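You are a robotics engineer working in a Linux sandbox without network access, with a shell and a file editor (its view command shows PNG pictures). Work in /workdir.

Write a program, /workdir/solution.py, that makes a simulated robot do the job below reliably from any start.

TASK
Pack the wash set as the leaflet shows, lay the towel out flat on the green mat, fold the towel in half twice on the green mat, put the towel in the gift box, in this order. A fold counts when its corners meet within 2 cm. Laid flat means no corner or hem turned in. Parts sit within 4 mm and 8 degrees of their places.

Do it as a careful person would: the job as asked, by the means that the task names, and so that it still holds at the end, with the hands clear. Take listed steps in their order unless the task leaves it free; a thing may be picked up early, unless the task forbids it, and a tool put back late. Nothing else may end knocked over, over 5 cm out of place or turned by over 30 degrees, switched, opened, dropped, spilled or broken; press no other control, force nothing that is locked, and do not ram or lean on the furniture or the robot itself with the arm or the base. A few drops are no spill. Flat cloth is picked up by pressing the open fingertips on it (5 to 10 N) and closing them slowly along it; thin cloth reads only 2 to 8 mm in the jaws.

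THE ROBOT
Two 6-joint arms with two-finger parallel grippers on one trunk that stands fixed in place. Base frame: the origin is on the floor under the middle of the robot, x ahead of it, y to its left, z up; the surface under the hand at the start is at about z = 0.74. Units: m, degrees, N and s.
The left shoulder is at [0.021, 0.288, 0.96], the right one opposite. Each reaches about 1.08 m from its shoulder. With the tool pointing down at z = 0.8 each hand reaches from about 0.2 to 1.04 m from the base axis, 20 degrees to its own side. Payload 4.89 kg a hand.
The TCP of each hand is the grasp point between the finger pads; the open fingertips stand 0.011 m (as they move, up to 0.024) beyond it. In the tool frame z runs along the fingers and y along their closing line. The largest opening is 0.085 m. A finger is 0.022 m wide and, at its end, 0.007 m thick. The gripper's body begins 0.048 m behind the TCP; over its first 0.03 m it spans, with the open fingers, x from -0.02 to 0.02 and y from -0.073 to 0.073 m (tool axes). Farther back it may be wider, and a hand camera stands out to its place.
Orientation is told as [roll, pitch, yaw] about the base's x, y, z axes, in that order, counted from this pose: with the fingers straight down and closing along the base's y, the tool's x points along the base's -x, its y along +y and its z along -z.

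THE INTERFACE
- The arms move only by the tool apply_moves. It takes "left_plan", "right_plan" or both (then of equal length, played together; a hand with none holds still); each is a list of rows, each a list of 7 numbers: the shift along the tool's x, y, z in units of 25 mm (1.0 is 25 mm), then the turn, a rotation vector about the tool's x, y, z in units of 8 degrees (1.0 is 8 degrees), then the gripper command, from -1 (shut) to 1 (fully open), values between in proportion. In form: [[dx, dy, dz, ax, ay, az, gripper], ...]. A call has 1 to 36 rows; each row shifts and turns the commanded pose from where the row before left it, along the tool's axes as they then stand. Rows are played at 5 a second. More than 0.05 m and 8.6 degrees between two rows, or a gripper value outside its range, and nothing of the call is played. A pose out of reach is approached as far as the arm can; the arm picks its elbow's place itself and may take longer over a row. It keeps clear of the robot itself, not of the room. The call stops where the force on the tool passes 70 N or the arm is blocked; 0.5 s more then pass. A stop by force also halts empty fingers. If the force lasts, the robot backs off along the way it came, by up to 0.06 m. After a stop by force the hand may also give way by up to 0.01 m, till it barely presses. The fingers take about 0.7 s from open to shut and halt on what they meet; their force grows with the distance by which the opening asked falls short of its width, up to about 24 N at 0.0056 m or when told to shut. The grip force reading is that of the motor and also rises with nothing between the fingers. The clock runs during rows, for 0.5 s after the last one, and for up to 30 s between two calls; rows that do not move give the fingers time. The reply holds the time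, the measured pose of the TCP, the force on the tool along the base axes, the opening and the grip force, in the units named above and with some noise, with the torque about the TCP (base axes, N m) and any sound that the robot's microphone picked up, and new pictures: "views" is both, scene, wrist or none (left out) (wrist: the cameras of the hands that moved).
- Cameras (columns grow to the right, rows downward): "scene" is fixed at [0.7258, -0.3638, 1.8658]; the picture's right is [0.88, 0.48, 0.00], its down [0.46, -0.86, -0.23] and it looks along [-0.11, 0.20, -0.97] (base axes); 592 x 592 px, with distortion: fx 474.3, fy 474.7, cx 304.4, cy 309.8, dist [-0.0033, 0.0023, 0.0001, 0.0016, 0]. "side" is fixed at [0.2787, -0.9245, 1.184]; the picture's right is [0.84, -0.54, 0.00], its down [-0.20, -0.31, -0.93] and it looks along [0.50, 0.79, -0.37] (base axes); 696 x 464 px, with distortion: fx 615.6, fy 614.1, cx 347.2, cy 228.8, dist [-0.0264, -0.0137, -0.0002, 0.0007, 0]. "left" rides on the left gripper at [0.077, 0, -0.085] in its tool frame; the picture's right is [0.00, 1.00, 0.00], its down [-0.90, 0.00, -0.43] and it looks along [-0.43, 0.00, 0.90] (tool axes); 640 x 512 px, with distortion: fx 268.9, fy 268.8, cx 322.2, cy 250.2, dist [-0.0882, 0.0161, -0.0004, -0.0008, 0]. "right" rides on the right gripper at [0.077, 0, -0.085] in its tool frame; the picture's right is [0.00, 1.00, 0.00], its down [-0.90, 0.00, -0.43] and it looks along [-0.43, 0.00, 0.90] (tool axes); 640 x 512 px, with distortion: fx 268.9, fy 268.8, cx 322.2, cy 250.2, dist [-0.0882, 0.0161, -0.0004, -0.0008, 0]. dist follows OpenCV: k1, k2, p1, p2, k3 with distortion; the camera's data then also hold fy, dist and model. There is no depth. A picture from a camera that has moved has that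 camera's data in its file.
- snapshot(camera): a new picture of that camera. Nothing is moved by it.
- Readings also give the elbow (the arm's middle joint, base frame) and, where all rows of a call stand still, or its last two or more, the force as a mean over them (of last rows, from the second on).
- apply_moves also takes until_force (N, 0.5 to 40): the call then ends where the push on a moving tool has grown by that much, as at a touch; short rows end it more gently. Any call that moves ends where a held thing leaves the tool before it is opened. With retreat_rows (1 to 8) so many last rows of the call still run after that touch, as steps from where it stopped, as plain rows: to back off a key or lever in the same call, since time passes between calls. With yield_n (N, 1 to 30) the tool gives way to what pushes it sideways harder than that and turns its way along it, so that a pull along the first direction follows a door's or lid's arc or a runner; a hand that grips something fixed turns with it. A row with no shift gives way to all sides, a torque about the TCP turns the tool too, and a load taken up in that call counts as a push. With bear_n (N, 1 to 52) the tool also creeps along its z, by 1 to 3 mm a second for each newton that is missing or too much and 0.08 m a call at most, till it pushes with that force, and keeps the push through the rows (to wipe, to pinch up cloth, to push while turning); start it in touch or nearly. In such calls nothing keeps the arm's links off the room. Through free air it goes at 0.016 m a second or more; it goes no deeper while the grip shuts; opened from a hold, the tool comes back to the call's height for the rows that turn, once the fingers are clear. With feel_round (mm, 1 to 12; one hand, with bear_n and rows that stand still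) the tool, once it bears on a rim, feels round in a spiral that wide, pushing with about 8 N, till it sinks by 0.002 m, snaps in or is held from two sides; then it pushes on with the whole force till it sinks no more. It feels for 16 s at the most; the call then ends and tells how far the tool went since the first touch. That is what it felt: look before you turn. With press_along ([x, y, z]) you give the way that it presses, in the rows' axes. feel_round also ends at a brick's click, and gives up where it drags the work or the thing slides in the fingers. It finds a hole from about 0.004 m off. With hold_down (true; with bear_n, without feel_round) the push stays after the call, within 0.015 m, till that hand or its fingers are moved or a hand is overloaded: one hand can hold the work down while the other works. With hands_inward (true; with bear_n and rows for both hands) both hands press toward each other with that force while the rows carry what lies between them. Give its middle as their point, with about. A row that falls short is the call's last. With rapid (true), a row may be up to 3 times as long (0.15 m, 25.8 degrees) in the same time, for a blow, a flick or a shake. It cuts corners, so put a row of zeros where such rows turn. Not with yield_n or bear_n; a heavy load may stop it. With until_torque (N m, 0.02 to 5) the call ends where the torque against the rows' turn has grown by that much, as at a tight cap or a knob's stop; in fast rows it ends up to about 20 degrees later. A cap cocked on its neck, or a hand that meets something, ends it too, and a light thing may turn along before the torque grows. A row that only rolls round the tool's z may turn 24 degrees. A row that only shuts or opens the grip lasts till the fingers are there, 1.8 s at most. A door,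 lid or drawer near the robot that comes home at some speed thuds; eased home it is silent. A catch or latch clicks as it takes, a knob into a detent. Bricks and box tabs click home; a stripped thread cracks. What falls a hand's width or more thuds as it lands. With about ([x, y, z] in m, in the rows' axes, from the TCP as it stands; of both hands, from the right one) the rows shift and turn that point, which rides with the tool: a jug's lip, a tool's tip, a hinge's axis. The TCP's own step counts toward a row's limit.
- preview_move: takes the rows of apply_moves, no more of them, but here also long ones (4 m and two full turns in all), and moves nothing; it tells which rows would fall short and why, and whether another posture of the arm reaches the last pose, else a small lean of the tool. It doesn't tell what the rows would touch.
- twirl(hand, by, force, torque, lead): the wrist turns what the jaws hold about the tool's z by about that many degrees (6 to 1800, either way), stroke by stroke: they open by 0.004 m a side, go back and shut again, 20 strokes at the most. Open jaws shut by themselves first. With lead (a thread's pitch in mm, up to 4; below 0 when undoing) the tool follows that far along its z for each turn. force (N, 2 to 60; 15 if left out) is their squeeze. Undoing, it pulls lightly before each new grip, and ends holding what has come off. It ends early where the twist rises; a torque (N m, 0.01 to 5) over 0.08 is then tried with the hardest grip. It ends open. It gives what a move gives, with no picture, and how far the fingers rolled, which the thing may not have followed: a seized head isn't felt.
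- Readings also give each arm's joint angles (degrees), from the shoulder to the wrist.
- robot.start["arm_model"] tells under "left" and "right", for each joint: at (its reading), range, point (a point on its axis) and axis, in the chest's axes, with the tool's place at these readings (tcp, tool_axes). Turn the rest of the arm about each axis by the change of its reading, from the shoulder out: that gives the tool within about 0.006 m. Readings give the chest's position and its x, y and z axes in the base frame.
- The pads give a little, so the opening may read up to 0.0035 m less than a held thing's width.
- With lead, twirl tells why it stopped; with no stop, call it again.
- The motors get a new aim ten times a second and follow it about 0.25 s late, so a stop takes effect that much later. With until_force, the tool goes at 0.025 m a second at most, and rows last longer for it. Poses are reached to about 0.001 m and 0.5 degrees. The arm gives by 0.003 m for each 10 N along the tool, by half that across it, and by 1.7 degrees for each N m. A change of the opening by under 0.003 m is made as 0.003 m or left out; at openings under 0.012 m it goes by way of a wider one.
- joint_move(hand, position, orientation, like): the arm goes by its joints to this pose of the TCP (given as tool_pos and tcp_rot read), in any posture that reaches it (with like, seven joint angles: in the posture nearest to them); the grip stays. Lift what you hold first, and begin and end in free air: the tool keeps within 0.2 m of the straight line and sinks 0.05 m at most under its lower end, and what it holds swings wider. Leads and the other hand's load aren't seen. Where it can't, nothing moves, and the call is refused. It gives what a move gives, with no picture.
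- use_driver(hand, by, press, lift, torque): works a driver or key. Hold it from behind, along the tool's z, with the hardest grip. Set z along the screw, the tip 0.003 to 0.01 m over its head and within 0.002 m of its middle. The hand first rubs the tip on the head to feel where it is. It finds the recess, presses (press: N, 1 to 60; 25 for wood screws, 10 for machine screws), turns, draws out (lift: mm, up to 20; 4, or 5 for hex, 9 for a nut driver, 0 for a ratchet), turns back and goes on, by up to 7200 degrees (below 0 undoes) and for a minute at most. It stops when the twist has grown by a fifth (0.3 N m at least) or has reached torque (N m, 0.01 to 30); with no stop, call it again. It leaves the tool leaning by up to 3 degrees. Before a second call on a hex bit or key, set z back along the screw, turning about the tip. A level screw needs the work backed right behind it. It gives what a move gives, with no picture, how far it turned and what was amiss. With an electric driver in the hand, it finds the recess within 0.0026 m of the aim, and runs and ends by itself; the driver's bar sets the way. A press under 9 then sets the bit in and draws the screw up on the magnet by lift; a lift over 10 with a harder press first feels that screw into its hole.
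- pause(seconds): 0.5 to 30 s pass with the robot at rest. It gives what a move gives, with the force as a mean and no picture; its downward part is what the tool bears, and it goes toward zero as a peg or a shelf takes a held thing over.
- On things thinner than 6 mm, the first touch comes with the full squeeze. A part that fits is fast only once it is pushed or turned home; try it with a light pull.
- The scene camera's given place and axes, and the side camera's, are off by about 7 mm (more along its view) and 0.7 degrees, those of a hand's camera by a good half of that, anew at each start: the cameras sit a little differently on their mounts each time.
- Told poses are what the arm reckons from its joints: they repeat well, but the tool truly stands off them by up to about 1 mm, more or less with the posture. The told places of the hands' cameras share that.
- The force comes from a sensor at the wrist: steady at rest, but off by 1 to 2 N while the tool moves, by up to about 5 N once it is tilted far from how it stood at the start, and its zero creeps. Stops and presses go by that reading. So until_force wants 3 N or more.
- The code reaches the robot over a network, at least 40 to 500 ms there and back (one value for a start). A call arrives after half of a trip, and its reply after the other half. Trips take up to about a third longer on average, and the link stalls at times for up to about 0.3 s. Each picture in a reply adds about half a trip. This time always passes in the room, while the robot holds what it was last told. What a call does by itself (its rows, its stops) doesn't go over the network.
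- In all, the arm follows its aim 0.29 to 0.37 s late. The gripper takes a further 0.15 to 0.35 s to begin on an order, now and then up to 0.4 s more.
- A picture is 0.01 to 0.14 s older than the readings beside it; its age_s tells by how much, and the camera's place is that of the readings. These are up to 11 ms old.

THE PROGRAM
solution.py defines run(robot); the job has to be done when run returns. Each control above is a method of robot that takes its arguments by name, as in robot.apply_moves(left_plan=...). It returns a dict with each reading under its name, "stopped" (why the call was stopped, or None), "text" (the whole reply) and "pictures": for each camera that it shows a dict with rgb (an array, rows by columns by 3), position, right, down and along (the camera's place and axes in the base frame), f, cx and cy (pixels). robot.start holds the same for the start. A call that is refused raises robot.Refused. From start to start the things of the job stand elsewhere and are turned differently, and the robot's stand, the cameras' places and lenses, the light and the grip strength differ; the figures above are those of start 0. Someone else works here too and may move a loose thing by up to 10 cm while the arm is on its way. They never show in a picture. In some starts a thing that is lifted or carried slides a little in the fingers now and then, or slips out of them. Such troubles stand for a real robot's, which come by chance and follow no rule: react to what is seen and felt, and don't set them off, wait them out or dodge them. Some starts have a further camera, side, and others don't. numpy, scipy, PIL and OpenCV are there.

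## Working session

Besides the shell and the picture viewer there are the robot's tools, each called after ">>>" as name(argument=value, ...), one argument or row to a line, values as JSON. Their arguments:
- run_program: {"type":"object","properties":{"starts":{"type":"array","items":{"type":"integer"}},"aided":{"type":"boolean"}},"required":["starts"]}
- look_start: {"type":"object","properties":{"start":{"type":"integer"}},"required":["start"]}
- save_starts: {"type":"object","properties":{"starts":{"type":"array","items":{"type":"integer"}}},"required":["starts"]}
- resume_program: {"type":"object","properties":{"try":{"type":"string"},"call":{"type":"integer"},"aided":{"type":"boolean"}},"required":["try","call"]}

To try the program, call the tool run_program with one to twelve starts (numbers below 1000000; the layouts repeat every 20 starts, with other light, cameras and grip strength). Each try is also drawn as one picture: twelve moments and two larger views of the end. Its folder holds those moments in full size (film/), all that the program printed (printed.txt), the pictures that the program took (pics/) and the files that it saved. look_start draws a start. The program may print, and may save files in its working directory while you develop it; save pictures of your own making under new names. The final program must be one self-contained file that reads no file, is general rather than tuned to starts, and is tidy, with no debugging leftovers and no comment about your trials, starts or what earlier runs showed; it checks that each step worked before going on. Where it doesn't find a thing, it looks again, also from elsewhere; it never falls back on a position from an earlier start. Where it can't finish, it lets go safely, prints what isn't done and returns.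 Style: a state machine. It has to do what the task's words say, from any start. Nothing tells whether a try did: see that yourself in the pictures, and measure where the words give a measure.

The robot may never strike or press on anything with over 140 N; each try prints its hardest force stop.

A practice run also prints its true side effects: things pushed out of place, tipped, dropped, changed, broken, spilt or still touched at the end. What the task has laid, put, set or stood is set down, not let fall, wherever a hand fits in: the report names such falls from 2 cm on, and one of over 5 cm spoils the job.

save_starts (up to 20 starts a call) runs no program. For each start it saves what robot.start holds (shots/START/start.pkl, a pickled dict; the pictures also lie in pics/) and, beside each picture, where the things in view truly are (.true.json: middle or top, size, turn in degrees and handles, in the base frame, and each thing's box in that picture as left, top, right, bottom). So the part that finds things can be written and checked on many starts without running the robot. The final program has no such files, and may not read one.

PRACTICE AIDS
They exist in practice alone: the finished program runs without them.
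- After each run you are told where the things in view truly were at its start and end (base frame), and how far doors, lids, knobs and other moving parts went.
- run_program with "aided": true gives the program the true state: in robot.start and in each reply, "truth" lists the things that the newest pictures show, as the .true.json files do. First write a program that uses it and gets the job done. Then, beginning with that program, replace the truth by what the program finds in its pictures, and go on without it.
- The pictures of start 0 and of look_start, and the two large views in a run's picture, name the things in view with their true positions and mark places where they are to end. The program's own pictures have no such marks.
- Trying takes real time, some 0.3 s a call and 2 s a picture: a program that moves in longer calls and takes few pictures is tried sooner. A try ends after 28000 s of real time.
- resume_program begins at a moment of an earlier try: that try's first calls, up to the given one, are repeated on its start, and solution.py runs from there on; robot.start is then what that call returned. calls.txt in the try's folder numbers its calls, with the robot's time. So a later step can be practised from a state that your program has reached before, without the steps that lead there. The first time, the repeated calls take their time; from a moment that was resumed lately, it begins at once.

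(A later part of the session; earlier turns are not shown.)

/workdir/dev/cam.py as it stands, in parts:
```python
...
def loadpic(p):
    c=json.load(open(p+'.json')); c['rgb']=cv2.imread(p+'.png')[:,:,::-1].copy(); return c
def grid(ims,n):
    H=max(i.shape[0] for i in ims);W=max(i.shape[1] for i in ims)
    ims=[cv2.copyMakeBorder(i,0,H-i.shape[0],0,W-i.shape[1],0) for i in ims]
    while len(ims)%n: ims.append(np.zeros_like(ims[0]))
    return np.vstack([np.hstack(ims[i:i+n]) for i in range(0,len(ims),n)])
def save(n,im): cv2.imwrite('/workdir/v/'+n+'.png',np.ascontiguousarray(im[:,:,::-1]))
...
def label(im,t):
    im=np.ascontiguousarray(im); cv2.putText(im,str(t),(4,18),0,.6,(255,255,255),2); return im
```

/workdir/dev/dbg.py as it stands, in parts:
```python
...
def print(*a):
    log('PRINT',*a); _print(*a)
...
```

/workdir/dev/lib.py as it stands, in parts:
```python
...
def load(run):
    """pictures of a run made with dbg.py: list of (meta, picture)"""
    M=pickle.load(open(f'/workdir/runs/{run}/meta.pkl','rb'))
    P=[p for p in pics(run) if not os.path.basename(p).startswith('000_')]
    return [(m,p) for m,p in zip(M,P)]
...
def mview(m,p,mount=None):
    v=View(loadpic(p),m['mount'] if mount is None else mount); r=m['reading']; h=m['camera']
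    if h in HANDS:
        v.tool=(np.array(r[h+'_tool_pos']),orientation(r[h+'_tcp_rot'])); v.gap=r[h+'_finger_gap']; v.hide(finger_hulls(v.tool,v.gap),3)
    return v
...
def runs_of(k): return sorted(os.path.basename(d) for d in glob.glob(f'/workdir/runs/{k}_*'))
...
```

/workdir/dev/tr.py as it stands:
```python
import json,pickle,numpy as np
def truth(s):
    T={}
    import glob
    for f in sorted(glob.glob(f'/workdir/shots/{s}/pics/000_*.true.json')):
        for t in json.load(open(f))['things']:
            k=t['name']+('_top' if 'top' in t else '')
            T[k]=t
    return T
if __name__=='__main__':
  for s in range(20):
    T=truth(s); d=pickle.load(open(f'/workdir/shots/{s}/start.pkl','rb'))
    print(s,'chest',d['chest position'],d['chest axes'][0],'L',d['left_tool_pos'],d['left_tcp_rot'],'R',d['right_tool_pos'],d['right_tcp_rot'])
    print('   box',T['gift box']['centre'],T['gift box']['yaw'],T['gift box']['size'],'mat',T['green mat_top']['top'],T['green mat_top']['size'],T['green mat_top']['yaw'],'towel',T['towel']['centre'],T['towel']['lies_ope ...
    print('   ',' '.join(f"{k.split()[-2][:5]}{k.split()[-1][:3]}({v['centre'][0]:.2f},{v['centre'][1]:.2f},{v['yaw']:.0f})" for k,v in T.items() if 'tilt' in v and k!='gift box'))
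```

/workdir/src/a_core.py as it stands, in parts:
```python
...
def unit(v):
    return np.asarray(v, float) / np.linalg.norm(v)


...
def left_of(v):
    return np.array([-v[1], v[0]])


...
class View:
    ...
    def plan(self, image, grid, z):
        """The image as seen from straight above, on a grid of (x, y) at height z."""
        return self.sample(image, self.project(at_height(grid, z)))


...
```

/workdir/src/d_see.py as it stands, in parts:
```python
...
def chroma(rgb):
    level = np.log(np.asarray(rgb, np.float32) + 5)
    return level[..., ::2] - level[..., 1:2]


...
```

```bash
cd /workdir; cat dev/dbg.py dev/w1.py dev/v2.py dev/ws.py dev/lib.py dev/mock.py dev/mk.py
```

```text
import time as _time, pickle as _pickle
_LOG=open('log.txt','w'); _T0=_time.time(); _print=print
def log(*a):
    _LOG.write(' '.join(str(np.round(x,4).tolist()) if isinstance(x,(np.ndarray,float)) else str(x) for x in a)+'\n'); _LOG.flush()
def print(*a):
    log('PRINT',*a); _print(*a)
_play=Arms.play
def _play2(s,plans,**o):
    import sys
    f=sys._getframe(1)
    while f.f_code.co_name in ('move','go','grip','shift','rise'): f=f.f_back
    r=_play(s,plans,**o); L=s.reading
    log(f"  [{f.f_code.co_name}] t={L['t']:.1f}/{_time.time()-_T0:.0f}",*[f"{h[0]} p={L[h+'_tool_pos']} r={L[h+'_tcp_rot']} F={L[h+'_force']} gap={L[h+'_finger_gap']} gf={L[h+'_grip_force']}" for h in plans],(L['stopped'] or '')[:170])
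    _TXT.write(L['text']+'\n=====\n'); _TXT.flush()
    return r
_TXT=open('texts.txt','w')
Arms.play=_play2
_look=Arms.look; _N=[0]; TRUTH={}; _META=[]
class _Spy:
    def __init__(s,r): s.r=r; s.start=r.start
    def __getattr__(s,k): return getattr(s.r,k)
    def snapshot(s,camera):
        rep=s.r.snapshot(camera=camera); T=rep.get('truth',[]); T=T['things'] if isinstance(T,dict) else T
        for t in T: TRUTH[t['name']+('_top' if 'top' in t else '')]=t
        if 'towel' in [t['name'] for t in T] and TAG[0].startswith('T'): log('   towel',TRUTH['towel']['own_corners'],TRUTH['towel']['lies_open'])
        return rep
def _look2(s,camera):
    v=_look(s,camera); _N[0]+=1
    _META.append(dict(tag=TAG[0],camera=camera,mount=s.mount.get(camera,np.zeros(6)),truth=dict(TRUTH),reading={k:v for k,v in s.reading.items() if k not in('pictures','text','truth','arm_model')}))
    _pickle.dump(_META,open('meta.pkl','wb'))
    log('  look',_N[0],camera,TAG[0])
    return v
Arms.look=_look2
def _fmt(r):
    if isinstance(r,tuple): return '('+','.join(_fmt(x) for x in r)+')'
    if isinstance(r,np.ndarray):
        if r.shape==(3,3): return 'R'+str(np.round(rotation_vector(r),1).tolist())
        return str(np.round(r,4).tolist()) if r.size<13 else f'arr{r.shape}'
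    if isinstance(r,(float,np.floating)): return f'{r:.3f}'
    return str(r)[:150]
def spy(owner,name):
    f=owner[name] if isinstance(owner,dict) else getattr(owner,name)
    def g(*a,**k):
        r=f(*a,**k); log('   ',name,_fmt(r)); return r
    if isinstance(owner,dict): owner[name]=g
    else: setattr(owner,name,g)
TAG=['']
TN={'mug':'tooth mug','shampoo':'shampoo bottle','shower gel':'shower gel bottle','toothpaste':'toothpaste tube','toothbrush':'travel toothbrush','soap':'guest soap','floss':'floss pack'}
for _n in ('fit_mark','search_mark'): spy(globals(),_n)
_ft=find_towel
def find_towel(*a):
    o=_ft(*a)
    if o: log('    outline',round(o.area/0.09,3),o.sides(),o.corners(),'hem',o.near_hem() and np.array(o.near_hem()))
    return o
_pn=Job.pinch
def _pn2(s,holds,*a):
    r=_pn(s,holds,*a); log('    PINCH',r,[s.arms.gap(h) for h in holds]); return r
Job.pinch=_pn2
def run(robot):
    j=Job(_Spy(robot)); T=robot.start['truth']; T=T['things'] if isinstance(T,dict) else T
    m=[t for t in T if t['name']=='green mat'][0]['top']; j.box=np.array([m[0]+.055,m[1]-.385,0.])
    P.update(variant(m)); log('PARAM',P)
    state=j.after_packing; seq=[]
    try:
        while state:
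            TAG[0]='T'+state.__name__; log('STATE',TAG[0]); seq.append(state.__name__); state=state()
    except Failed as e: print('failed',e)
    print(' '.join(x for x in seq[2:] if 'judge' not in x))
def variant(m):
    rng=np.random.default_rng(int(_time.time()*1e6)%2**31); c=lambda *a:a[rng.integers(len(a))]
    return dict(anchor=c(0.,0.,0.4),w4=c(.055,.07,.084),off4=c(.008,.045),drop=c(.0025,.0035))
def _probe(s,name,cams=('scene',)):
    t=TAG[0]; TAG[0]=t+':'+name
    for c in cams: s.arms.look(c)
    TAG[0]=t
Job.probe=_probe
_pn3=Job.pinch
def _p(s,holds,*a):
    r=_pn3(s,holds,*a)
    if r and 'drag' not in TAG[0]: s.probe('pinched',list(holds))
    return r
Job.pinch=_p
_so=Job.stroke_out
def _s(s,ends,*a):
    s.probe('held',list(ends) if 'fold' in TAG[0] else ['scene']); _so(s,ends,*a)
Job.stroke_out=_s
def _nudge(s):
    C=np.array(TRUTH['towel']['own_corners']); k=np.argsort(C[:,1]); top={};d={}
    flat=[m for m in _META if m['tag']=='Tspread' and m['camera']=='left'][-1]['truth']['towel']['own_corners']
    for h,a in (('right',k[:2]),('left',k[2:])):
        t,b=sorted(a,key=lambda i:flat[i][0]); top[h]=C[t,:2]+(-0.035,-SIDE[h]*0.03); d[h]=np.clip((C[b]-C[t])[:2],-.03,.03)
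    log('NUDGE',d); A=s.arms
    at=lambda z:{h:poised(h,top[h],z,tool(0),0.0) for h in HANDS}
    A.move(step(**at(.82),speed=.24),step(**at(.757),speed=.1))
    plans={}
    for h in HANDS:
        v=A.aim[h][1].T@at_height(d[h],0.)/6/.025
        plans[h]=[[0,0,0,0,0,0,-1]]*5+[[*v,0,0,0,-1]]*6+[[0,0,0,0,0,0,-1]]
    A.play(plans,bear_n=2.5)
    A.move(step(**{h:(A.aim[h][0]+.06*UP,None,None) for h in HANDS}))
    t=TAG[0]; TAG[0]='Tnudge'; s.look_at_towel(2); TAG[0]=t
Job.nudge_test=_nudge
from lib import *
def stages(r):
    L=load(r); s=int(r.split('start')[1]); mat=np.array([*truth(s%20)['green mat_top']['top'][:2],0])
    return s,mat,[(m,p) for m,p in L if m['tag'].startswith('T') and m['camera']!='scene' and 'towel' in m['truth'] and m['mount'].any()|(m['camera']=='right')]
def measure(tag,C,mat):
    C=np.array(C); D=np.linalg.norm(C[:,None]-C[None],axis=-1)*1000; c=(C[:,:2]-mat[:2])*1000
    if D.max()>330 or 'spread' in tag or 'drag' in tag: return 'sides '+str(np.round([D[i,i-1] for i in range(4)]).astype(int).tolist())+' x '+str(np.round(np.sort(c[:,0])).astype(int).tolist())
    if D.max()>150:
        k=np.argsort(C[:,1]); o=[]
        for a in (k[:2],k[2:]):
            a=a[np.argsort(C[a,2])]; o.append(np.round((C[a[1]]-C[a[0]])*1000).astype(int).tolist())
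        return f'R{o[0]} L{o[1]}'
    k=np.argsort(C[:,2]); return f'max {D.max():.0f} '+str(np.round((C[k[1:]]-C[k[0]])*1000).astype(int).tolist())
if __name__=='__main__':
    rows=[]; N=int(sys.argv[2]) if len(sys.argv)>2 else 7; res=float(sys.argv[3]) if len(sys.argv)>3 else 0.0018
    for r in sorted(runs_of(sys.argv[1]),key=lambda r:int(r.split('start')[1])):
        s,mat,L=stages(r); row=[]; print('==',s)
        for m,p in L:
            if m['reading'][m['camera']+'_tool_pos'][2]<0.93: continue
            v=mview(m,p); C=np.array(m['truth']['towel']['own_corners']); cx,cy=(0.055,-0.33) if m['camera']=='right' else (0,0.01)
            if 'find_mat' in m['tag']: continue
            g=to_base(mat,grid_round((cx,cy),(0.215,0.23),res))[::-1,::-1]; im=np.ascontiguousarray(v.plan(v.rgb,g,0.745 if m['camera']=='left' else 0.76))
            for c in C: cv2.circle(im,tuple(int(round(x)) for x in (((cx+.215,cy+.23)-to_local(mat,c))/res)[::-1]),2,(255,0,0))
            row.append(label(im,f"{s} {m['tag'][1:]}")); print('  ',m['tag'][1:],m['truth']['towel']['lies_open'],measure(m['tag'],C,mat))
        row=row[-N:]; rows+=row+[np.zeros((5,5,3),np.uint8)]*(N-len(row))
    save('a',grid(rows,N*(2 if N<=4 else 1)))
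import sys,os,glob,pickle,json,time
sys.path.insert(0,'/workdir/dev')
for _f in sorted(glob.glob('/workdir/src/[a-g]_*.py')): exec(compile(open(_f).read(),_f,'exec'))
from cam import start,loadpic,pics,grid,label,save,ortho
from tr import truth
TN={'mug':'tooth mug','shampoo':'shampoo bottle','shower gel':'shower gel bottle','toothpaste':'toothpaste tube','toothbrush':'travel toothbrush','soap':'guest soap','floss':'floss pack'}
def tbox(s):
    m=truth(s%20)['green mat_top']['top']; return np.array([m[0]+.055,m[1]-.385,0.])
def tplaces(s):
    T=truth(s%20); return {n:np.array([*T[k]['centre'][:2],T[k]['yaw']]) for n,k in TN.items() if k in T}
def load(run):
    """pictures of a run made with dbg.py: list of (meta, picture)"""
    M=pickle.load(open(f'/workdir/runs/{run}/meta.pkl','rb'))
    P=[p for p in pics(run) if not os.path.basename(p).startswith('000_')]
    return [(m,p) for m,p in zip(M,P)]
def ttp(m,n): t=m['truth'][TN[n]]; return np.array([*t['centre'][:2],t['yaw']])
def mview(m,p,mount=None):
    v=View(loadpic(p),m['mount'] if mount is None else mount); r=m['reading']; h=m['camera']
    if h in HANDS:
        v.tool=(np.array(r[h+'_tool_pos']),orientation(r[h+'_tcp_rot'])); v.gap=r[h+'_finger_gap']; v.hide(finger_hulls(v.tool,v.gap),3)
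    return v
def overlay(v,item,pose,size=270,zoom=2,col=(255,0,0)):
    P,N=outline_of(item,pose,v); uv=v.project(pose[0]+P@pose[1].T); c=v.project(pose[0]+pose[1][:,2]*item.height*.6)
    o=c-size/2/zoom; M=np.array([[zoom,0,-o[0]*zoom],[0,zoom,-o[1]*zoom]],float)
    im=cv2.warpAffine(v.rgb,M,(size,size),flags=cv2.INTER_CUBIC)
    for q in ((uv-o)*zoom)[::2]:
        x,y=np.round(q).astype(int)
        if 0<=x<size and 0<=y<size: im[y,x]=col
    return im
def recal(r):
    f=f'/tmp/cal_{r}.pkl'
    if not os.path.exists(f):
        L=load(r); V=[View(loadpic(p)) for m,p in L if m['tag']=='run:cal' and m['camera']=='right']
        pickle.dump(fit_mark(V,insert_mark(POCKETS),tbox(int(r.split('start')[1])),(.009,.006,.004,.002,.002),True),open(f,'wb'))
    return pickle.load(open(f,'rb'))
def runs_of(k): return sorted(os.path.basename(d) for d in glob.glob(f'/workdir/runs/{k}_*'))
def white_of(r):
    L=load(r); box,mount,_=recal(r); v=View(loadpic([p for m,p in L if m['tag']=='run:cal'][3]),mount)
    return chroma(np.median(v.plan(v.rgb,grid_round(box[:2]+[.03,-.11],(.008,.04),.002),INSERT_TOP).reshape(-1,3),0))
"""kinematic stand-in for smoke tests of the towel states"""
import sys,os,runpy,numpy as np,cv2,pickle,random
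sys.path.insert(0,'/workdir/dev')
os.makedirs('/tmp/mock',exist_ok=True); os.chdir('/tmp/mock')
S=runpy.run_path('/workdir/solution.py'); G=S['run'].__globals__
from scipy.spatial.transform import Rotation
from tr import truth
s=int(sys.argv[1]); FAIL=float(sys.argv[2]) if len(sys.argv)>2 else 0; random.seed(int(sys.argv[3]) if len(sys.argv)>3 else 0)
m=np.array(truth(s)['green mat_top']['top'][:2])
SH=dict(heap=[(-.05,.16),(0.0,.22),(.07,.24),(.08,.33),(-.04,.39),(-.08,.38)],kite=[(-.04,-.16),(.04,-.05),(.07,.2),(.04,.25),(-.17,.1)],
 flat=[(-.16,-.15),(.14,-.15),(.14,.15),(-.16,.15)],half=[(-.015,-.15),(.14,-.15),(.14,.15),(-.015,.15)],quarter=[(-.015,-.15),(.14,-.15),(.14,.01),(-.015,.01)],box=[(-.02,-.39),(.135,-.39),(.135,-.235),(-.02,-.235)])
class Robot:
    Refused=Exception
    def __init__(r):
        r.start=pickle.load(open(f'/workdir/shots/{s}/start.pkl','rb')); r.start['truth']=[dict(name='green mat',top=[*m,.742])]
        r.P={h:(np.array(r.start[h+'_tool_pos']),G['orientation'](r.start[h+'_tcp_rot'])) for h in G['HANDS']}; r.gap=dict(left=.085,right=.085); r.k=0; r.t=0
    def read(r,stopped=None):
        d=dict(t=r.t,stopped=stopped,text='')
        for h,(p,R) in r.P.items():
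            d.update({h+'_tool_pos':np.round(p,4).tolist(),h+'_tcp_rot':np.round(Rotation.from_matrix(R@np.diag([-1,1,-1])).as_euler('xyz',degrees=True),2).tolist(),h+'_force':[0,0,0],h+'_finger_gap':r.gap[h],h+'_grip_force':0})
        return d
    def apply_moves(r,**k):
        stop=None
        for h in r.P:
            plan=k.get(h+'_plan')
            if plan is None: continue
            assert 1<=len(plan)<=36
            p,R=r.P[h]
            for row in np.array(plan):
                assert np.linalg.norm(row[:3])<=2 and np.linalg.norm(row[3:6])*8<=8.6 and abs(row[6])<=1,row
                p=p+R@row[:3]*.025; R=R@Rotation.from_rotvec(row[3:6]*8,degrees=True).as_matrix(); r.gap[h]=max((row[6]+1)*.0425,.005)
                if not G['within_reach'](h,p,R,.81): print('REACH',h,np.round(p,3))
            r.P[h]=(p,R)
            if random.random()<FAIL and r.gap[h]<.006: r.gap[h]=0.0; stop=None if 'bear_n' in k else 'the held thing left the tool'
        if 'bear_n' in k and r.gap[h]>0: r.k=min(r.k+(k['bear_n']>5),5)
        r.t+=len(plan if plan else k['left_plan'])/5+.5
        return r.read(stop)
    def pause(r,seconds): return r.read()
    def snapshot(r,camera):
        c=dict(r.start['pictures'][camera])
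        if camera in r.P:
            p,R=r.P[camera]; c.update(position=p+R@[.077,0,-.085],right=R@[0,1,0],down=R@[-.9028,0,-.43],along=R@[-.43,0,.9028])
            v=G['View'](c); px=np.stack(np.meshgrid(np.arange(640),np.arange(512)),-1); xy=v.on_plane(px,.743)-m
            im=G['mat_colours'](xy).astype(np.uint8); poly=np.array(list(SH.values())[r.k]); poly=np.vstack([np.linspace(a,b,20) for a,b in zip(poly,np.roll(poly,-1,0))])
            cv2.fillPoly(im,[np.round(v.project(G['at_height'](poly+m,.745))).astype(np.int32)],(190,150,50)); c['rgb']=im
        q=np.array(list(SH.values())[r.k])[[0,1,2,3]]+m
        return dict(r.read(),pictures={camera:c},truth=[dict(name='towel',own_corners=G['at_height'](q,.745).tolist(),lies_open=1)])
r=Robot(); S['run'](r); print('t',r.t)
import sys,glob
fs=sorted(glob.glob('/workdir/src/[%s]_*.py'%sys.argv[1]))+['/workdir/dev/'+f for f in sys.argv[2:]]
open('/workdir/solution.py','w').write(''.join(open(f).read() for f in fs))
```

```bash
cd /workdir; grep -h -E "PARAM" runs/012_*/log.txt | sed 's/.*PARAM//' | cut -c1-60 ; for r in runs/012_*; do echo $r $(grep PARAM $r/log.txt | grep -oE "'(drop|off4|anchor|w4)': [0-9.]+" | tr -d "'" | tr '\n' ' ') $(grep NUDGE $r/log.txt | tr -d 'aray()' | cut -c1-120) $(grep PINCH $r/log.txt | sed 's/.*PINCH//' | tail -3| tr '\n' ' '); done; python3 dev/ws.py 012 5
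```

```text
 {'drop': 0.0025, 'off4': 0.045, 'anchor': 0.4, 'sweep_w': 0
 {'drop': 0.0035, 'off4': 0.008, 'anchor': 0.4, 'sweep_w': 0
 {'drop': 0.0035, 'off4': 0.045, 'anchor': 0.0, 'sweep_w': 0
 {'drop': 0.0035, 'off4': 0.008, 'anchor': 0.0, 'sweep_w': 0
 {'drop': 0.0035, 'off4': 0.008, 'anchor': 0.0, 'sweep_w': 0
 {'drop': 0.0035, 'off4': 0.008, 'anchor': 0.0, 'sweep_w': 0
 {'drop': 0.0025, 'off4': 0.008, 'anchor': 0.0, 'sweep_w': 0
 {'drop': 0.0035, 'off4': 0.008, 'anchor': 0.0, 'sweep_w': 0
runs/012_start10 drop: 0.0025 off4: 0.045 anchor: 0.4 w4: 0.084 NUDGE {'ight': [ 0.015, -0.002], 'left': [-0.005, 0.008]} True [0.0051, 0.0061] True [0.0104] True [0.0179]
runs/012_start14 drop: 0.0035 off4: 0.008 anchor: 0.4 w4: 0.07 NUDGE {'ight': [0.016, 0. ], 'left': [0.009, 0.006]} True [0.0077, 0.0077] True [0.0108] True [0.0161]
runs/012_start17 drop: 0.0035 off4: 0.045 anchor: 0.0 w4: 0.07 NUDGE {'ight': [-0.004, 0.002], 'left': [-0.009, 0.007]} True [0.0072, 0.0064] True [0.0085] True [0.0168]
runs/012_start3 drop: 0.0035 off4: 0.008 anchor: 0.0 w4: 0.07 True [0.0377, 0.0317] True [0.006, 0.0068] True [0.0039, 0.0065]
runs/012_start4 drop: 0.0035 off4: 0.008 anchor: 0.0 w4: 0.084 NUDGE {'ight': [-0.004, -0.004], 'left': [-0.001, 0.002]} True [0.0068, 0.0059] True [0.0151] True [0.0173]
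runs/012_start7 drop: 0.0035 off4: 0.008 anchor: 0.0 w4: 0.084 NUDGE {'ight': [ 0.01 , -0.006], 'left': [0.005, 0.004]} True [0.0037, 0.0068] True [0.0081] True [0.0155]
runs/012_start8 drop: 0.0025 off4: 0.008 anchor: 0.0 w4: 0.07 NUDGE {'ight': [ 0.011, -0.005], 'left': [-0.001, 0.007]} True [0.0048, 0.0056] True [0.008] True [0.0144]
runs/012_start9 drop: 0.0035 off4: 0.008 anchor: 0.0 w4: 0.084 NUDGE {'ight': [ 0.005, -0.004], 'left': [0.002, 0.002]} True [0.0078, 0.0063] True [0.01] True [0.0163]
== 3
   drag 0.38 sides [86, 124, 165, 192] x [-141, -141, -60, -15]
   drag 0.38 sides [86, 124, 165, 192] x [-141, -141, -60, -15]
   drag 0.67 sides [234, 112, 268, 251] x [-117, -53, 51, 90]
   spread 1.0 sides [297, 292, 291, 292] x [-171, -169, 122, 126]
   spread 1.0 sides [292, 293, 297, 299] x [-192, -172, 105, 119]
   spread 1.0 sides [293, 298, 296, 292] x [-182, -182, 111, 114]
   spread 1.0 sides [294, 294, 298, 298] x [-180, -177, 114, 121]
   spread 0.99 sides [291, 298, 297, 286] x [-189, -181, 102, 116]
   spread 1.0 sides [293, 297, 297, 298] x [-181, -180, 113, 116]
   spread 1.0 sides [297, 299, 297, 294] x [-182, -180, 115, 117]
== 4
   drag 0.65 sides [246, 114, 276, 267] x [-123, -45, 48, 98]
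   spread 1.0 sides [295, 292, 291, 295] x [-159, -149, 132, 146]
   fold_first 0.5 R[4, 4, 6] L[1, -2, 12]
   nudge 0.5 R[4, 3, 6] L[2, -2, 12]
   fold_second 0.26 max 18 [[5, 3, 4], [2, -13, 11], [-1, -4, 17]]
   pack_towel 0.26 max 21 [[2, -7, 5], [5, -1, 10], [6, 10, 16]]
== 7
   drag 0.8 sides [252, 183, 259, 268] x [-109, -57, 107, 112]
   spread 0.99 sides [297, 292, 290, 291] x [-169, -161, 128, 129]
   fold_first 0.52 R[-10, 6, 4] L[-5, -4, 10]
   nudge 0.51 R[-10, 6, 4] L[-5, -3, 11]
   fold_second 0.28 max 25 [[-10, 6, 5], [-4, -18, 9], [-2, -9, 14]]
   pack_towel 0.26 max 17 [[-7, 8, 5], [1, -4, 8], [6, 10, 13]]
== 8
   drag 0.68 sides [295, 114, 271, 291] x [-132, -60, 93, 161]
   spread 1.0 sides [295, 295, 293, 291] x [-170, -163, 123, 131]
   fold_first 0.52 R[-11, 5, 4] L[1, -7, 10]
   nudge 0.52 R[-11, 3, 4] L[1, -7, 10]
   fold_second 0.28 max 30 [[-10, 2, 6], [-12, -25, 12], [-10, -14, 17]]
   pack_towel 0.26 max 23 [[-7, -9, 1], [-7, 13, 6], [0, 5, 13]]
== 9
   drag 0.7 sides [260, 120, 272, 281] x [-135, -58, 74, 112]
   spread 1.0 sides [292, 295, 289, 287] x [-163, -148, 125, 142]
   fold_first 0.52 R[-5, 4, 5] L[-2, -2, 5]
   nudge 0.52 R[-5, 3, 5] L[-2, -1, 6]
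   fold_second 0.28 max 21 [[-6, 3, 5], [-6, -18, 9], [0, -10, 12]]
   pack_towel 0.26 max 19 [[-7, 2, 5], [2, -4, 9], [10, 8, 10]]
== 10
   drag 0.85 sides [248, 192, 270, 254] x [-105, -63, 102, 122]
   spread 1.0 sides [295, 294, 290, 292] x [-162, -124, 132, 165]
   fold_first 0.52 R[-15, 2, 1] L[5, -8, 10]
   nudge 0.52 R[14, 5, 0] L[5, -7, 10]
   fold_second 0.27 max 21 [[14, 4, 0], [9, -15, 8], [9, -7, 13]]
   pack_towel 0.24 max 22 [[-17, 1, 5], [-8, -7, 10], [3, 7, 11]]
== 14
   drag 0.55 sides [150, 125, 231, 241] x [-56, 35, 36, 84]
   drag 0.67 sides [240, 121, 266, 255] x [-80, -61, 86, 149]
   spread 1.0 sides [295, 294, 290, 291] x [-170, -166, 120, 129]
   spread 1.0 sides [296, 296, 294, 298] x [-163, -130, 132, 162]
   fold_first 0.52 R[-16, 0, 13] L[-9, -6, 6]
   nudge 0.52 R[-15, -1, 12] L[-9, -6, 7]
   fold_second 0.27 max 32 [[-16, 0, 8], [-22, -21, 10], [-11, -6, 16]]
   pack_towel 0.27 max 39 [[-16, 18, 5], [-9, 37, 6], [-2, 36, 16]]
== 17
   drag 0.71 sides [295, 115, 276, 290] x [-159, -55, 89, 127]
   spread 0.98 sides [296, 295, 292, 290] x [-169, -160, 127, 132]
   fold_first 0.51 R[4, -2, 5] L[9, -7, 12]
   nudge 0.51 R[4, -2, 4] L[10, -7, 13]
   fold_second 0.28 max 34 [[4, -2, 5], [-7, -24, 10], [-19, -23, 17]]
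   pack_towel 0.24 max 22 [[5, 21, 0], [15, 16, 1], [2, 5, 11]]
```

View /workdir/v/a.png

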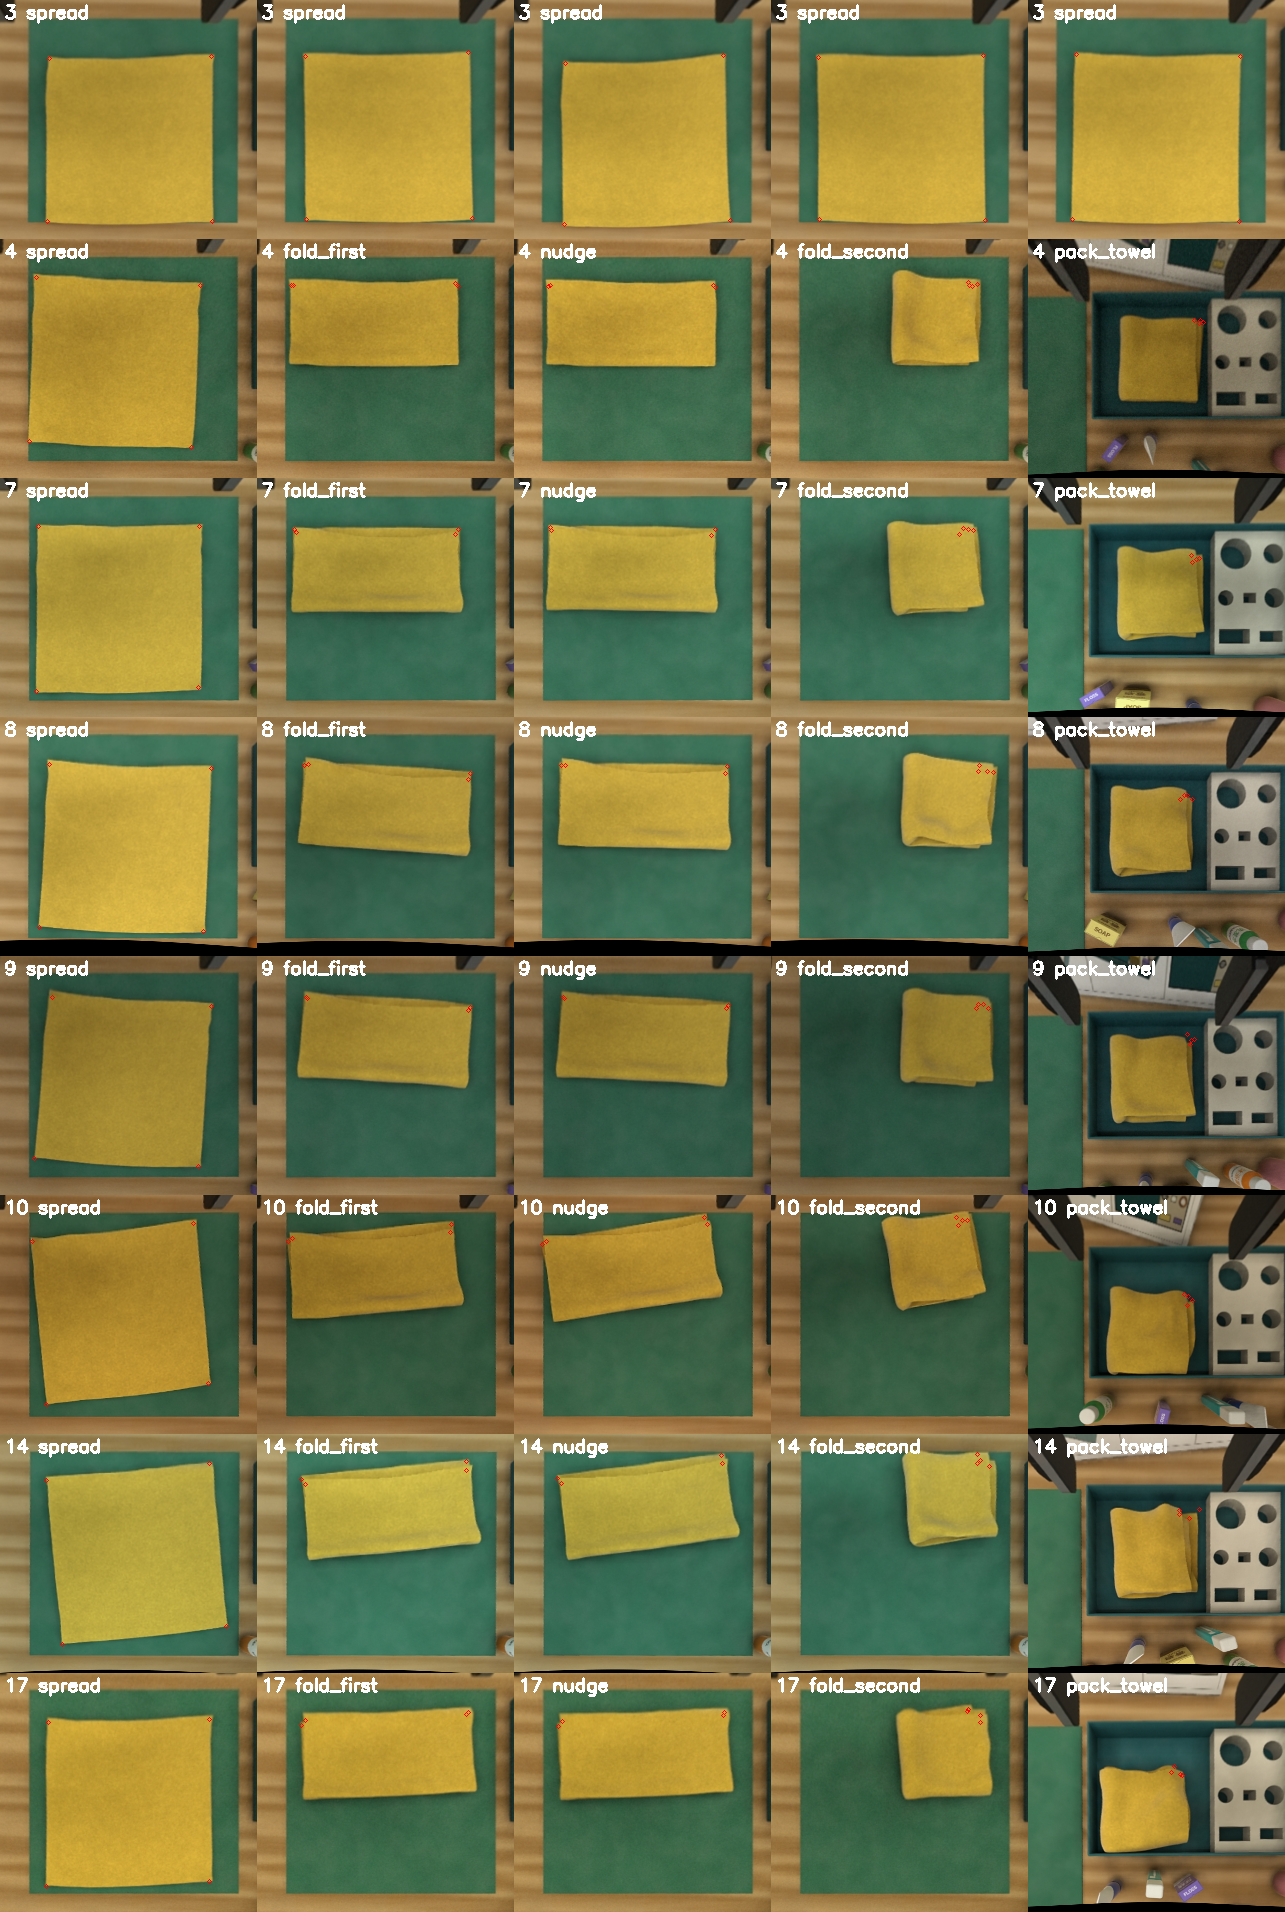

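```bash
cd /workdir; cat > dev/t15.py <<'E'
from lib import *
rows=[]
for r in sorted(runs_of(sys.argv[1]),key=lambda r:int(r.split('start')[1])):
    L=load(r); T=[(m,p) for m,p in L if m['tag'].startswith(('Tpack','Tfold_second'))]
    if not T: continue
    base=[m for m,p in T if m['tag']=='Tfold_second'][-1]; k=np.argsort(np.array(base['truth']['towel']['own_corners'])[:,2])
    print(r)
    for m,p in T:
        if 'second:' in m['tag']: continue
        C=np.array(m['truth']['towel']['own_corners'])[k]; tp=np.array(m['reading']['right_tool_pos'])
        print('  ',m['tag'][1:].ljust(20),np.round((C-(tp if ':' in m['tag'] else C[0]))*1000).astype(int).tolist())
    row=[label(cv2.resize(loadpic(p)['rgb'],(320,256)),r[9:]+' '+m['tag'][1:]) for m,p in L if m['camera']!='scene' and m['tag'] in('Tfold_first:held','Tfold_second:held','Tpack_towel:pinched')]
    rows+=row
save('a',grid(rows[:16],4))
E
python3 dev/t15.py 012
```

```text
012_start4
   fold_second          [[0, 0, 0], [5, 3, 4], [2, -13, 11], [-1, -4, 17]]
   pack_towel:pinched   [[55, -20, -17], [62, -20, -9], [58, -28, -18], [58, -22, 5]]
   pack_towel:hang      [[57, -16, -23], [62, -16, -18], [56, -27, -23], [55, -20, -5]]
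   pack_towel:laid      [[57, -17, -20], [62, -16, -15], [57, -27, -21], [56, -20, -2]]
   pack_towel           [[0, 0, 0], [2, -7, 5], [5, -1, 10], [6, 10, 16]]
012_start7
   fold_second          [[0, 0, 0], [-10, 6, 5], [-4, -18, 9], [-2, -9, 14]]
   pack_towel:pinched   [[42, -31, -24], [46, -22, -12], [42, -39, -23], [53, -33, -2]]
   pack_towel:hang      [[44, -32, -29], [47, -23, -16], [44, -38, -27], [55, -28, -3]]
   pack_towel:laid      [[41, -34, -26], [46, -25, -14], [42, -41, -24], [54, -30, 0]]
   pack_towel           [[0, 0, 0], [-7, 8, 5], [1, -4, 8], [6, 10, 13]]
012_start8
   fold_second          [[0, 0, 0], [-10, 2, 6], [-12, -25, 12], [-10, -14, 17]]
   pack_towel:pinched   [[56, -34, -32], [48, -27, -14], [40, -40, -24], [46, -38, -4]]
   pack_towel:hang      [[56, -37, -25], [51, -26, -14], [44, -39, -21], [51, -35, -2]]
   pack_towel:laid      [[45, -41, -19], [49, -25, -11], [38, -41, -19], [48, -35, -4]]
   pack_towel           [[0, 0, 0], [-7, 13, 6], [-7, -9, 1], [0, 5, 13]]
012_start9
   fold_second          [[0, 0, 0], [-6, 3, 5], [-6, -18, 9], [0, -10, 12]]
   pack_towel:pinched   [[42, -36, -26], [43, -28, -17], [39, -40, -23], [41, -37, -6]]
   pack_towel:hang      [[47, -32, -24], [48, -23, -15], [47, -36, -19], [47, -29, -5]]
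   pack_towel:laid      [[44, -34, -22], [45, -25, -14], [44, -37, -17], [46, -31, -5]]
   pack_towel           [[0, 0, 0], [-7, 2, 5], [2, -4, 9], [10, 8, 10]]
012_start10
   fold_second          [[0, 0, 0], [14, 4, 0], [9, -15, 8], [9, -7, 13]]
   pack_towel:pinched   [[15, -3, -18], [27, -8, -27], [21, -3, -15], [20, -6, 14]]
   pack_towel:hang      [[14, -8, -16], [25, -15, -24], [20, -8, -13], [18, -7, 15]]
   pack_towel:laid      [[14, -7, -17], [25, -14, -26], [19, -7, -14], [18, -6, 15]]
   pack_towel           [[0, 0, 0], [17, -1, -5], [9, -8, 5], [20, 6, 6]]
012_start14
   fold_second          [[0, 0, 0], [-16, 0, 8], [-22, -21, 10], [-11, -6, 16]]
   pack_towel:pinched   [[60, -25, -26], [54, -12, -5], [43, -21, -24], [60, -13, 20]]
   pack_towel:hang      [[65, -24, -25], [56, -9, -9], [44, -24, -22], [65, 12, 23]]
   pack_towel:laid      [[62, -28, -7], [54, -11, -4], [43, -25, -19], [63, 10, 27]]
   pack_towel           [[0, 0, 0], [-9, 37, 6], [-16, 18, 5], [-2, 36, 16]]
012_start17
   fold_second          [[0, 0, 0], [4, -2, 5], [-7, -24, 10], [-19, -23, 17]]
   pack_towel:pinched   [[40, 5, -27], [44, 2, -12], [33, 2, -27], [23, -1, -19]]
   pack_towel:hang      [[29, -3, -39], [38, -4, -26], [22, -5, -35], [15, -5, -25]]
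   pack_towel:laid      [[23, -3, -41], [35, -7, -30], [19, -6, -37], [13, -7, -27]]
   pack_towel           [[0, 0, 0], [10, -5, 1], [-5, -21, 0], [-3, -16, 11]]
```

View /workdir/v/a.png

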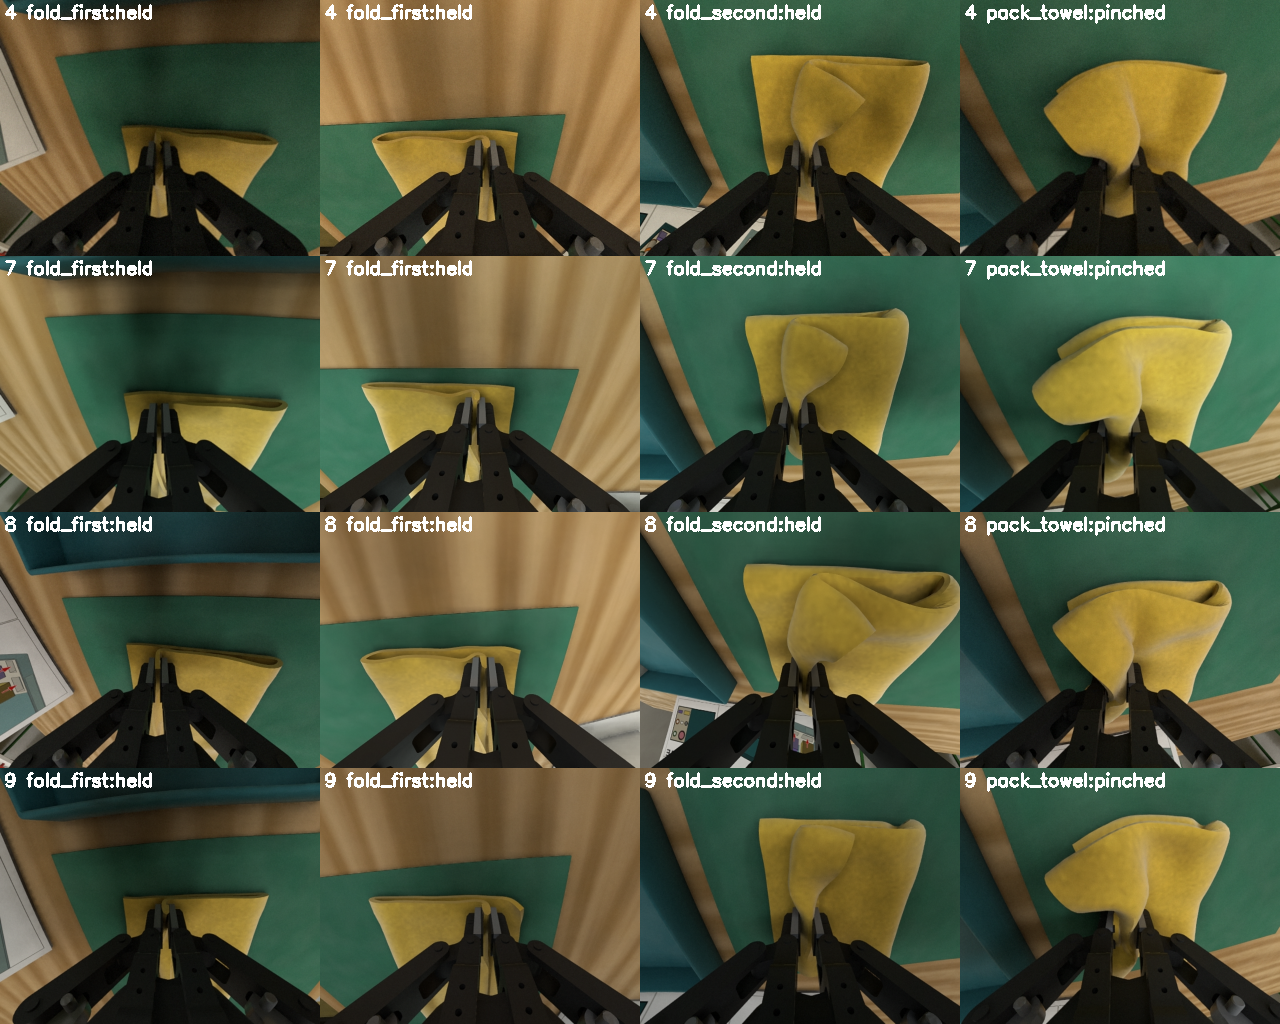

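```bash
cd /workdir; cat > dev/t16.py <<'E'
from lib import *
rows=[]
def yellow_mask(view,grid,z):
    rgb = view.plan(cv2.GaussianBlur(view.rgb.astype(np.float32), (0, 0), 0.6), grid, z)
    red, blue = np.moveaxis(chroma(rgb), -1, 0)
    warm = (red > -0.02) & (rgb[..., 0] > 40) & (view.plan(view.hidden, grid, z) == 0)
    yellow=-red-blue
    return (warm&(yellow>0.5)),rgb
for r in sorted(runs_of(sys.argv[1]),key=lambda r:int(r.split('start')[1])):
    L=load(r)
    for i,(m,p) in enumerate(L):
        if m['tag'] not in('Tfold_first:held','Tfold_second:held'): continue
        st=m['tag'].split(':')[0]; v=mview(m,p); hand=m['camera']
        pre=[a for a,_ in L[:i] if ':' not in a['tag'] and a['camera']=='left'][-1]; post=[a for a,_ in L[i:] if a['tag']==st][0]
        C0=np.array(pre['truth']['towel']['own_corners']); C1=np.array(post['truth']['towel']['own_corners']); Ch=np.array(m['truth']['towel']['own_corners'])
        tcp,R=v.tool; out=unit(R[:2,1]); 
        if 'first' in st:
            out*=np.sign(out[0]); k=np.argsort(C0[:,1]); k=k[2:] if hand=='left' else k[:2]; t,b=sorted(k,key=lambda i:C0[i,0]); off=(C1[t]-C1[b])[:2]; z=0.748
        else:
            out*=-np.sign(out[1]); k=np.argsort(C0[:,1]); off=(C1[k[2:]].mean(0)-C1[k[:2]].mean(0))[:2]; z=0.754
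        tip=(tcp+R[:,2]*.024)[:2]; side=unit(R[:2,0]); side=left_of(out)*np.sign(left_of(out)@side)
        a=np.arange(-.15,.08,.0005); c=np.arange(-.05,.11,.0005)
        g=tip+a[None,:,None]*out+c[::-1][:,None,None]*side
        M,rgb=yellow_mask(v,g,z); M=cv2.morphologyEx(M.astype(np.uint8),cv2.MORPH_OPEN,np.ones((5,5),np.uint8))
        n,lab,stt,_=cv2.connectedComponentsWithStats(M); M=np.isin(lab,[j for j in range(1,n) if stt[j,4]>3000])
        rr=np.flatnonzero(M.sum(1)>200); top=rr[0]; band=M[top+12:top+40]
        lo=np.median([a[np.flatnonzero(x)[0]] for x in band]); hi=np.median([a[np.flatnonzero(x)[-1]] for x in band])
        print(r[9:],st[6:],hand,f'loop {lo*1e3:.1f} hem {hi*1e3:.1f} len {(hi-lo)*1e3:.1f} side {c[::-1][top]*1e3:.0f} | off along {off@out*1e3:.1f} across {off@side*1e3:.1f}', 'gap',m['reading'][hand+'_finger_gap'])
        im=rgb.astype(np.uint8); im[top+12:top+40,np.searchsorted(a,lo)]=255; im[top+12:top+40,np.searchsorted(a,hi)]=255
        rows.append(label(cv2.resize(im,None,fx=.6,fy=.6,interpolation=cv2.INTER_AREA),f'{r[9:]} {hand} {off@out*1e3:.0f}'))
save('a',grid(rows,6))
E
python3 dev/t16.py 012 | sort -k2,2 -s
```

```text
4 first right loop -98.2 hem 38.5 len 136.8 side 23 | off along 3.7 across -4.2 gap 0.0065
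4 first left loop -114.5 hem 30.5 len 145.0 side 15 | off along 1.1 across -1.9 gap 0.0052
7 first right loop -114.0 hem 39.5 len 153.5 side 13 | off along -10.1 across -5.9 gap 0.0031
7 first left loop -106.5 hem 36.5 len 143.0 side 18 | off along -5.0 across -4.0 gap 0.0043
8 first right loop -108.0 hem 37.5 len 145.5 side 13 | off along -11.2 across -4.5 gap 0.004
8 first left loop -106.0 hem 37.0 len 143.0 side 15 | off along 1.3 across -7.0 gap 0.0052
9 first right loop -96.2 hem 36.0 len 132.3 side 21 | off along -5.3 across -3.6 gap 0.0048
4 second left loop -101.0 hem 42.5 len 143.5 side 81 | off along 10.0 across 1.9 gap 0.0085
7 second left loop -95.5 hem 42.0 len 137.5 side 78 | off along 16.5 across -2.3 gap 0.0077
8 second left loop -100.0 hem 44.0 len 144.0 side 79 | off along 20.8 across 5.0 gap 0.008Traceback (most recent call last):
  File "/workdir/dev/t16.py", line 26, in <module>
    rr=np.flatnonzero(M.sum(1)>200); top=rr[0]; band=M[top+12:top+40]
                                         ~~^^^
IndexError: index 0 is out of bounds for axis 0 with size 0
```

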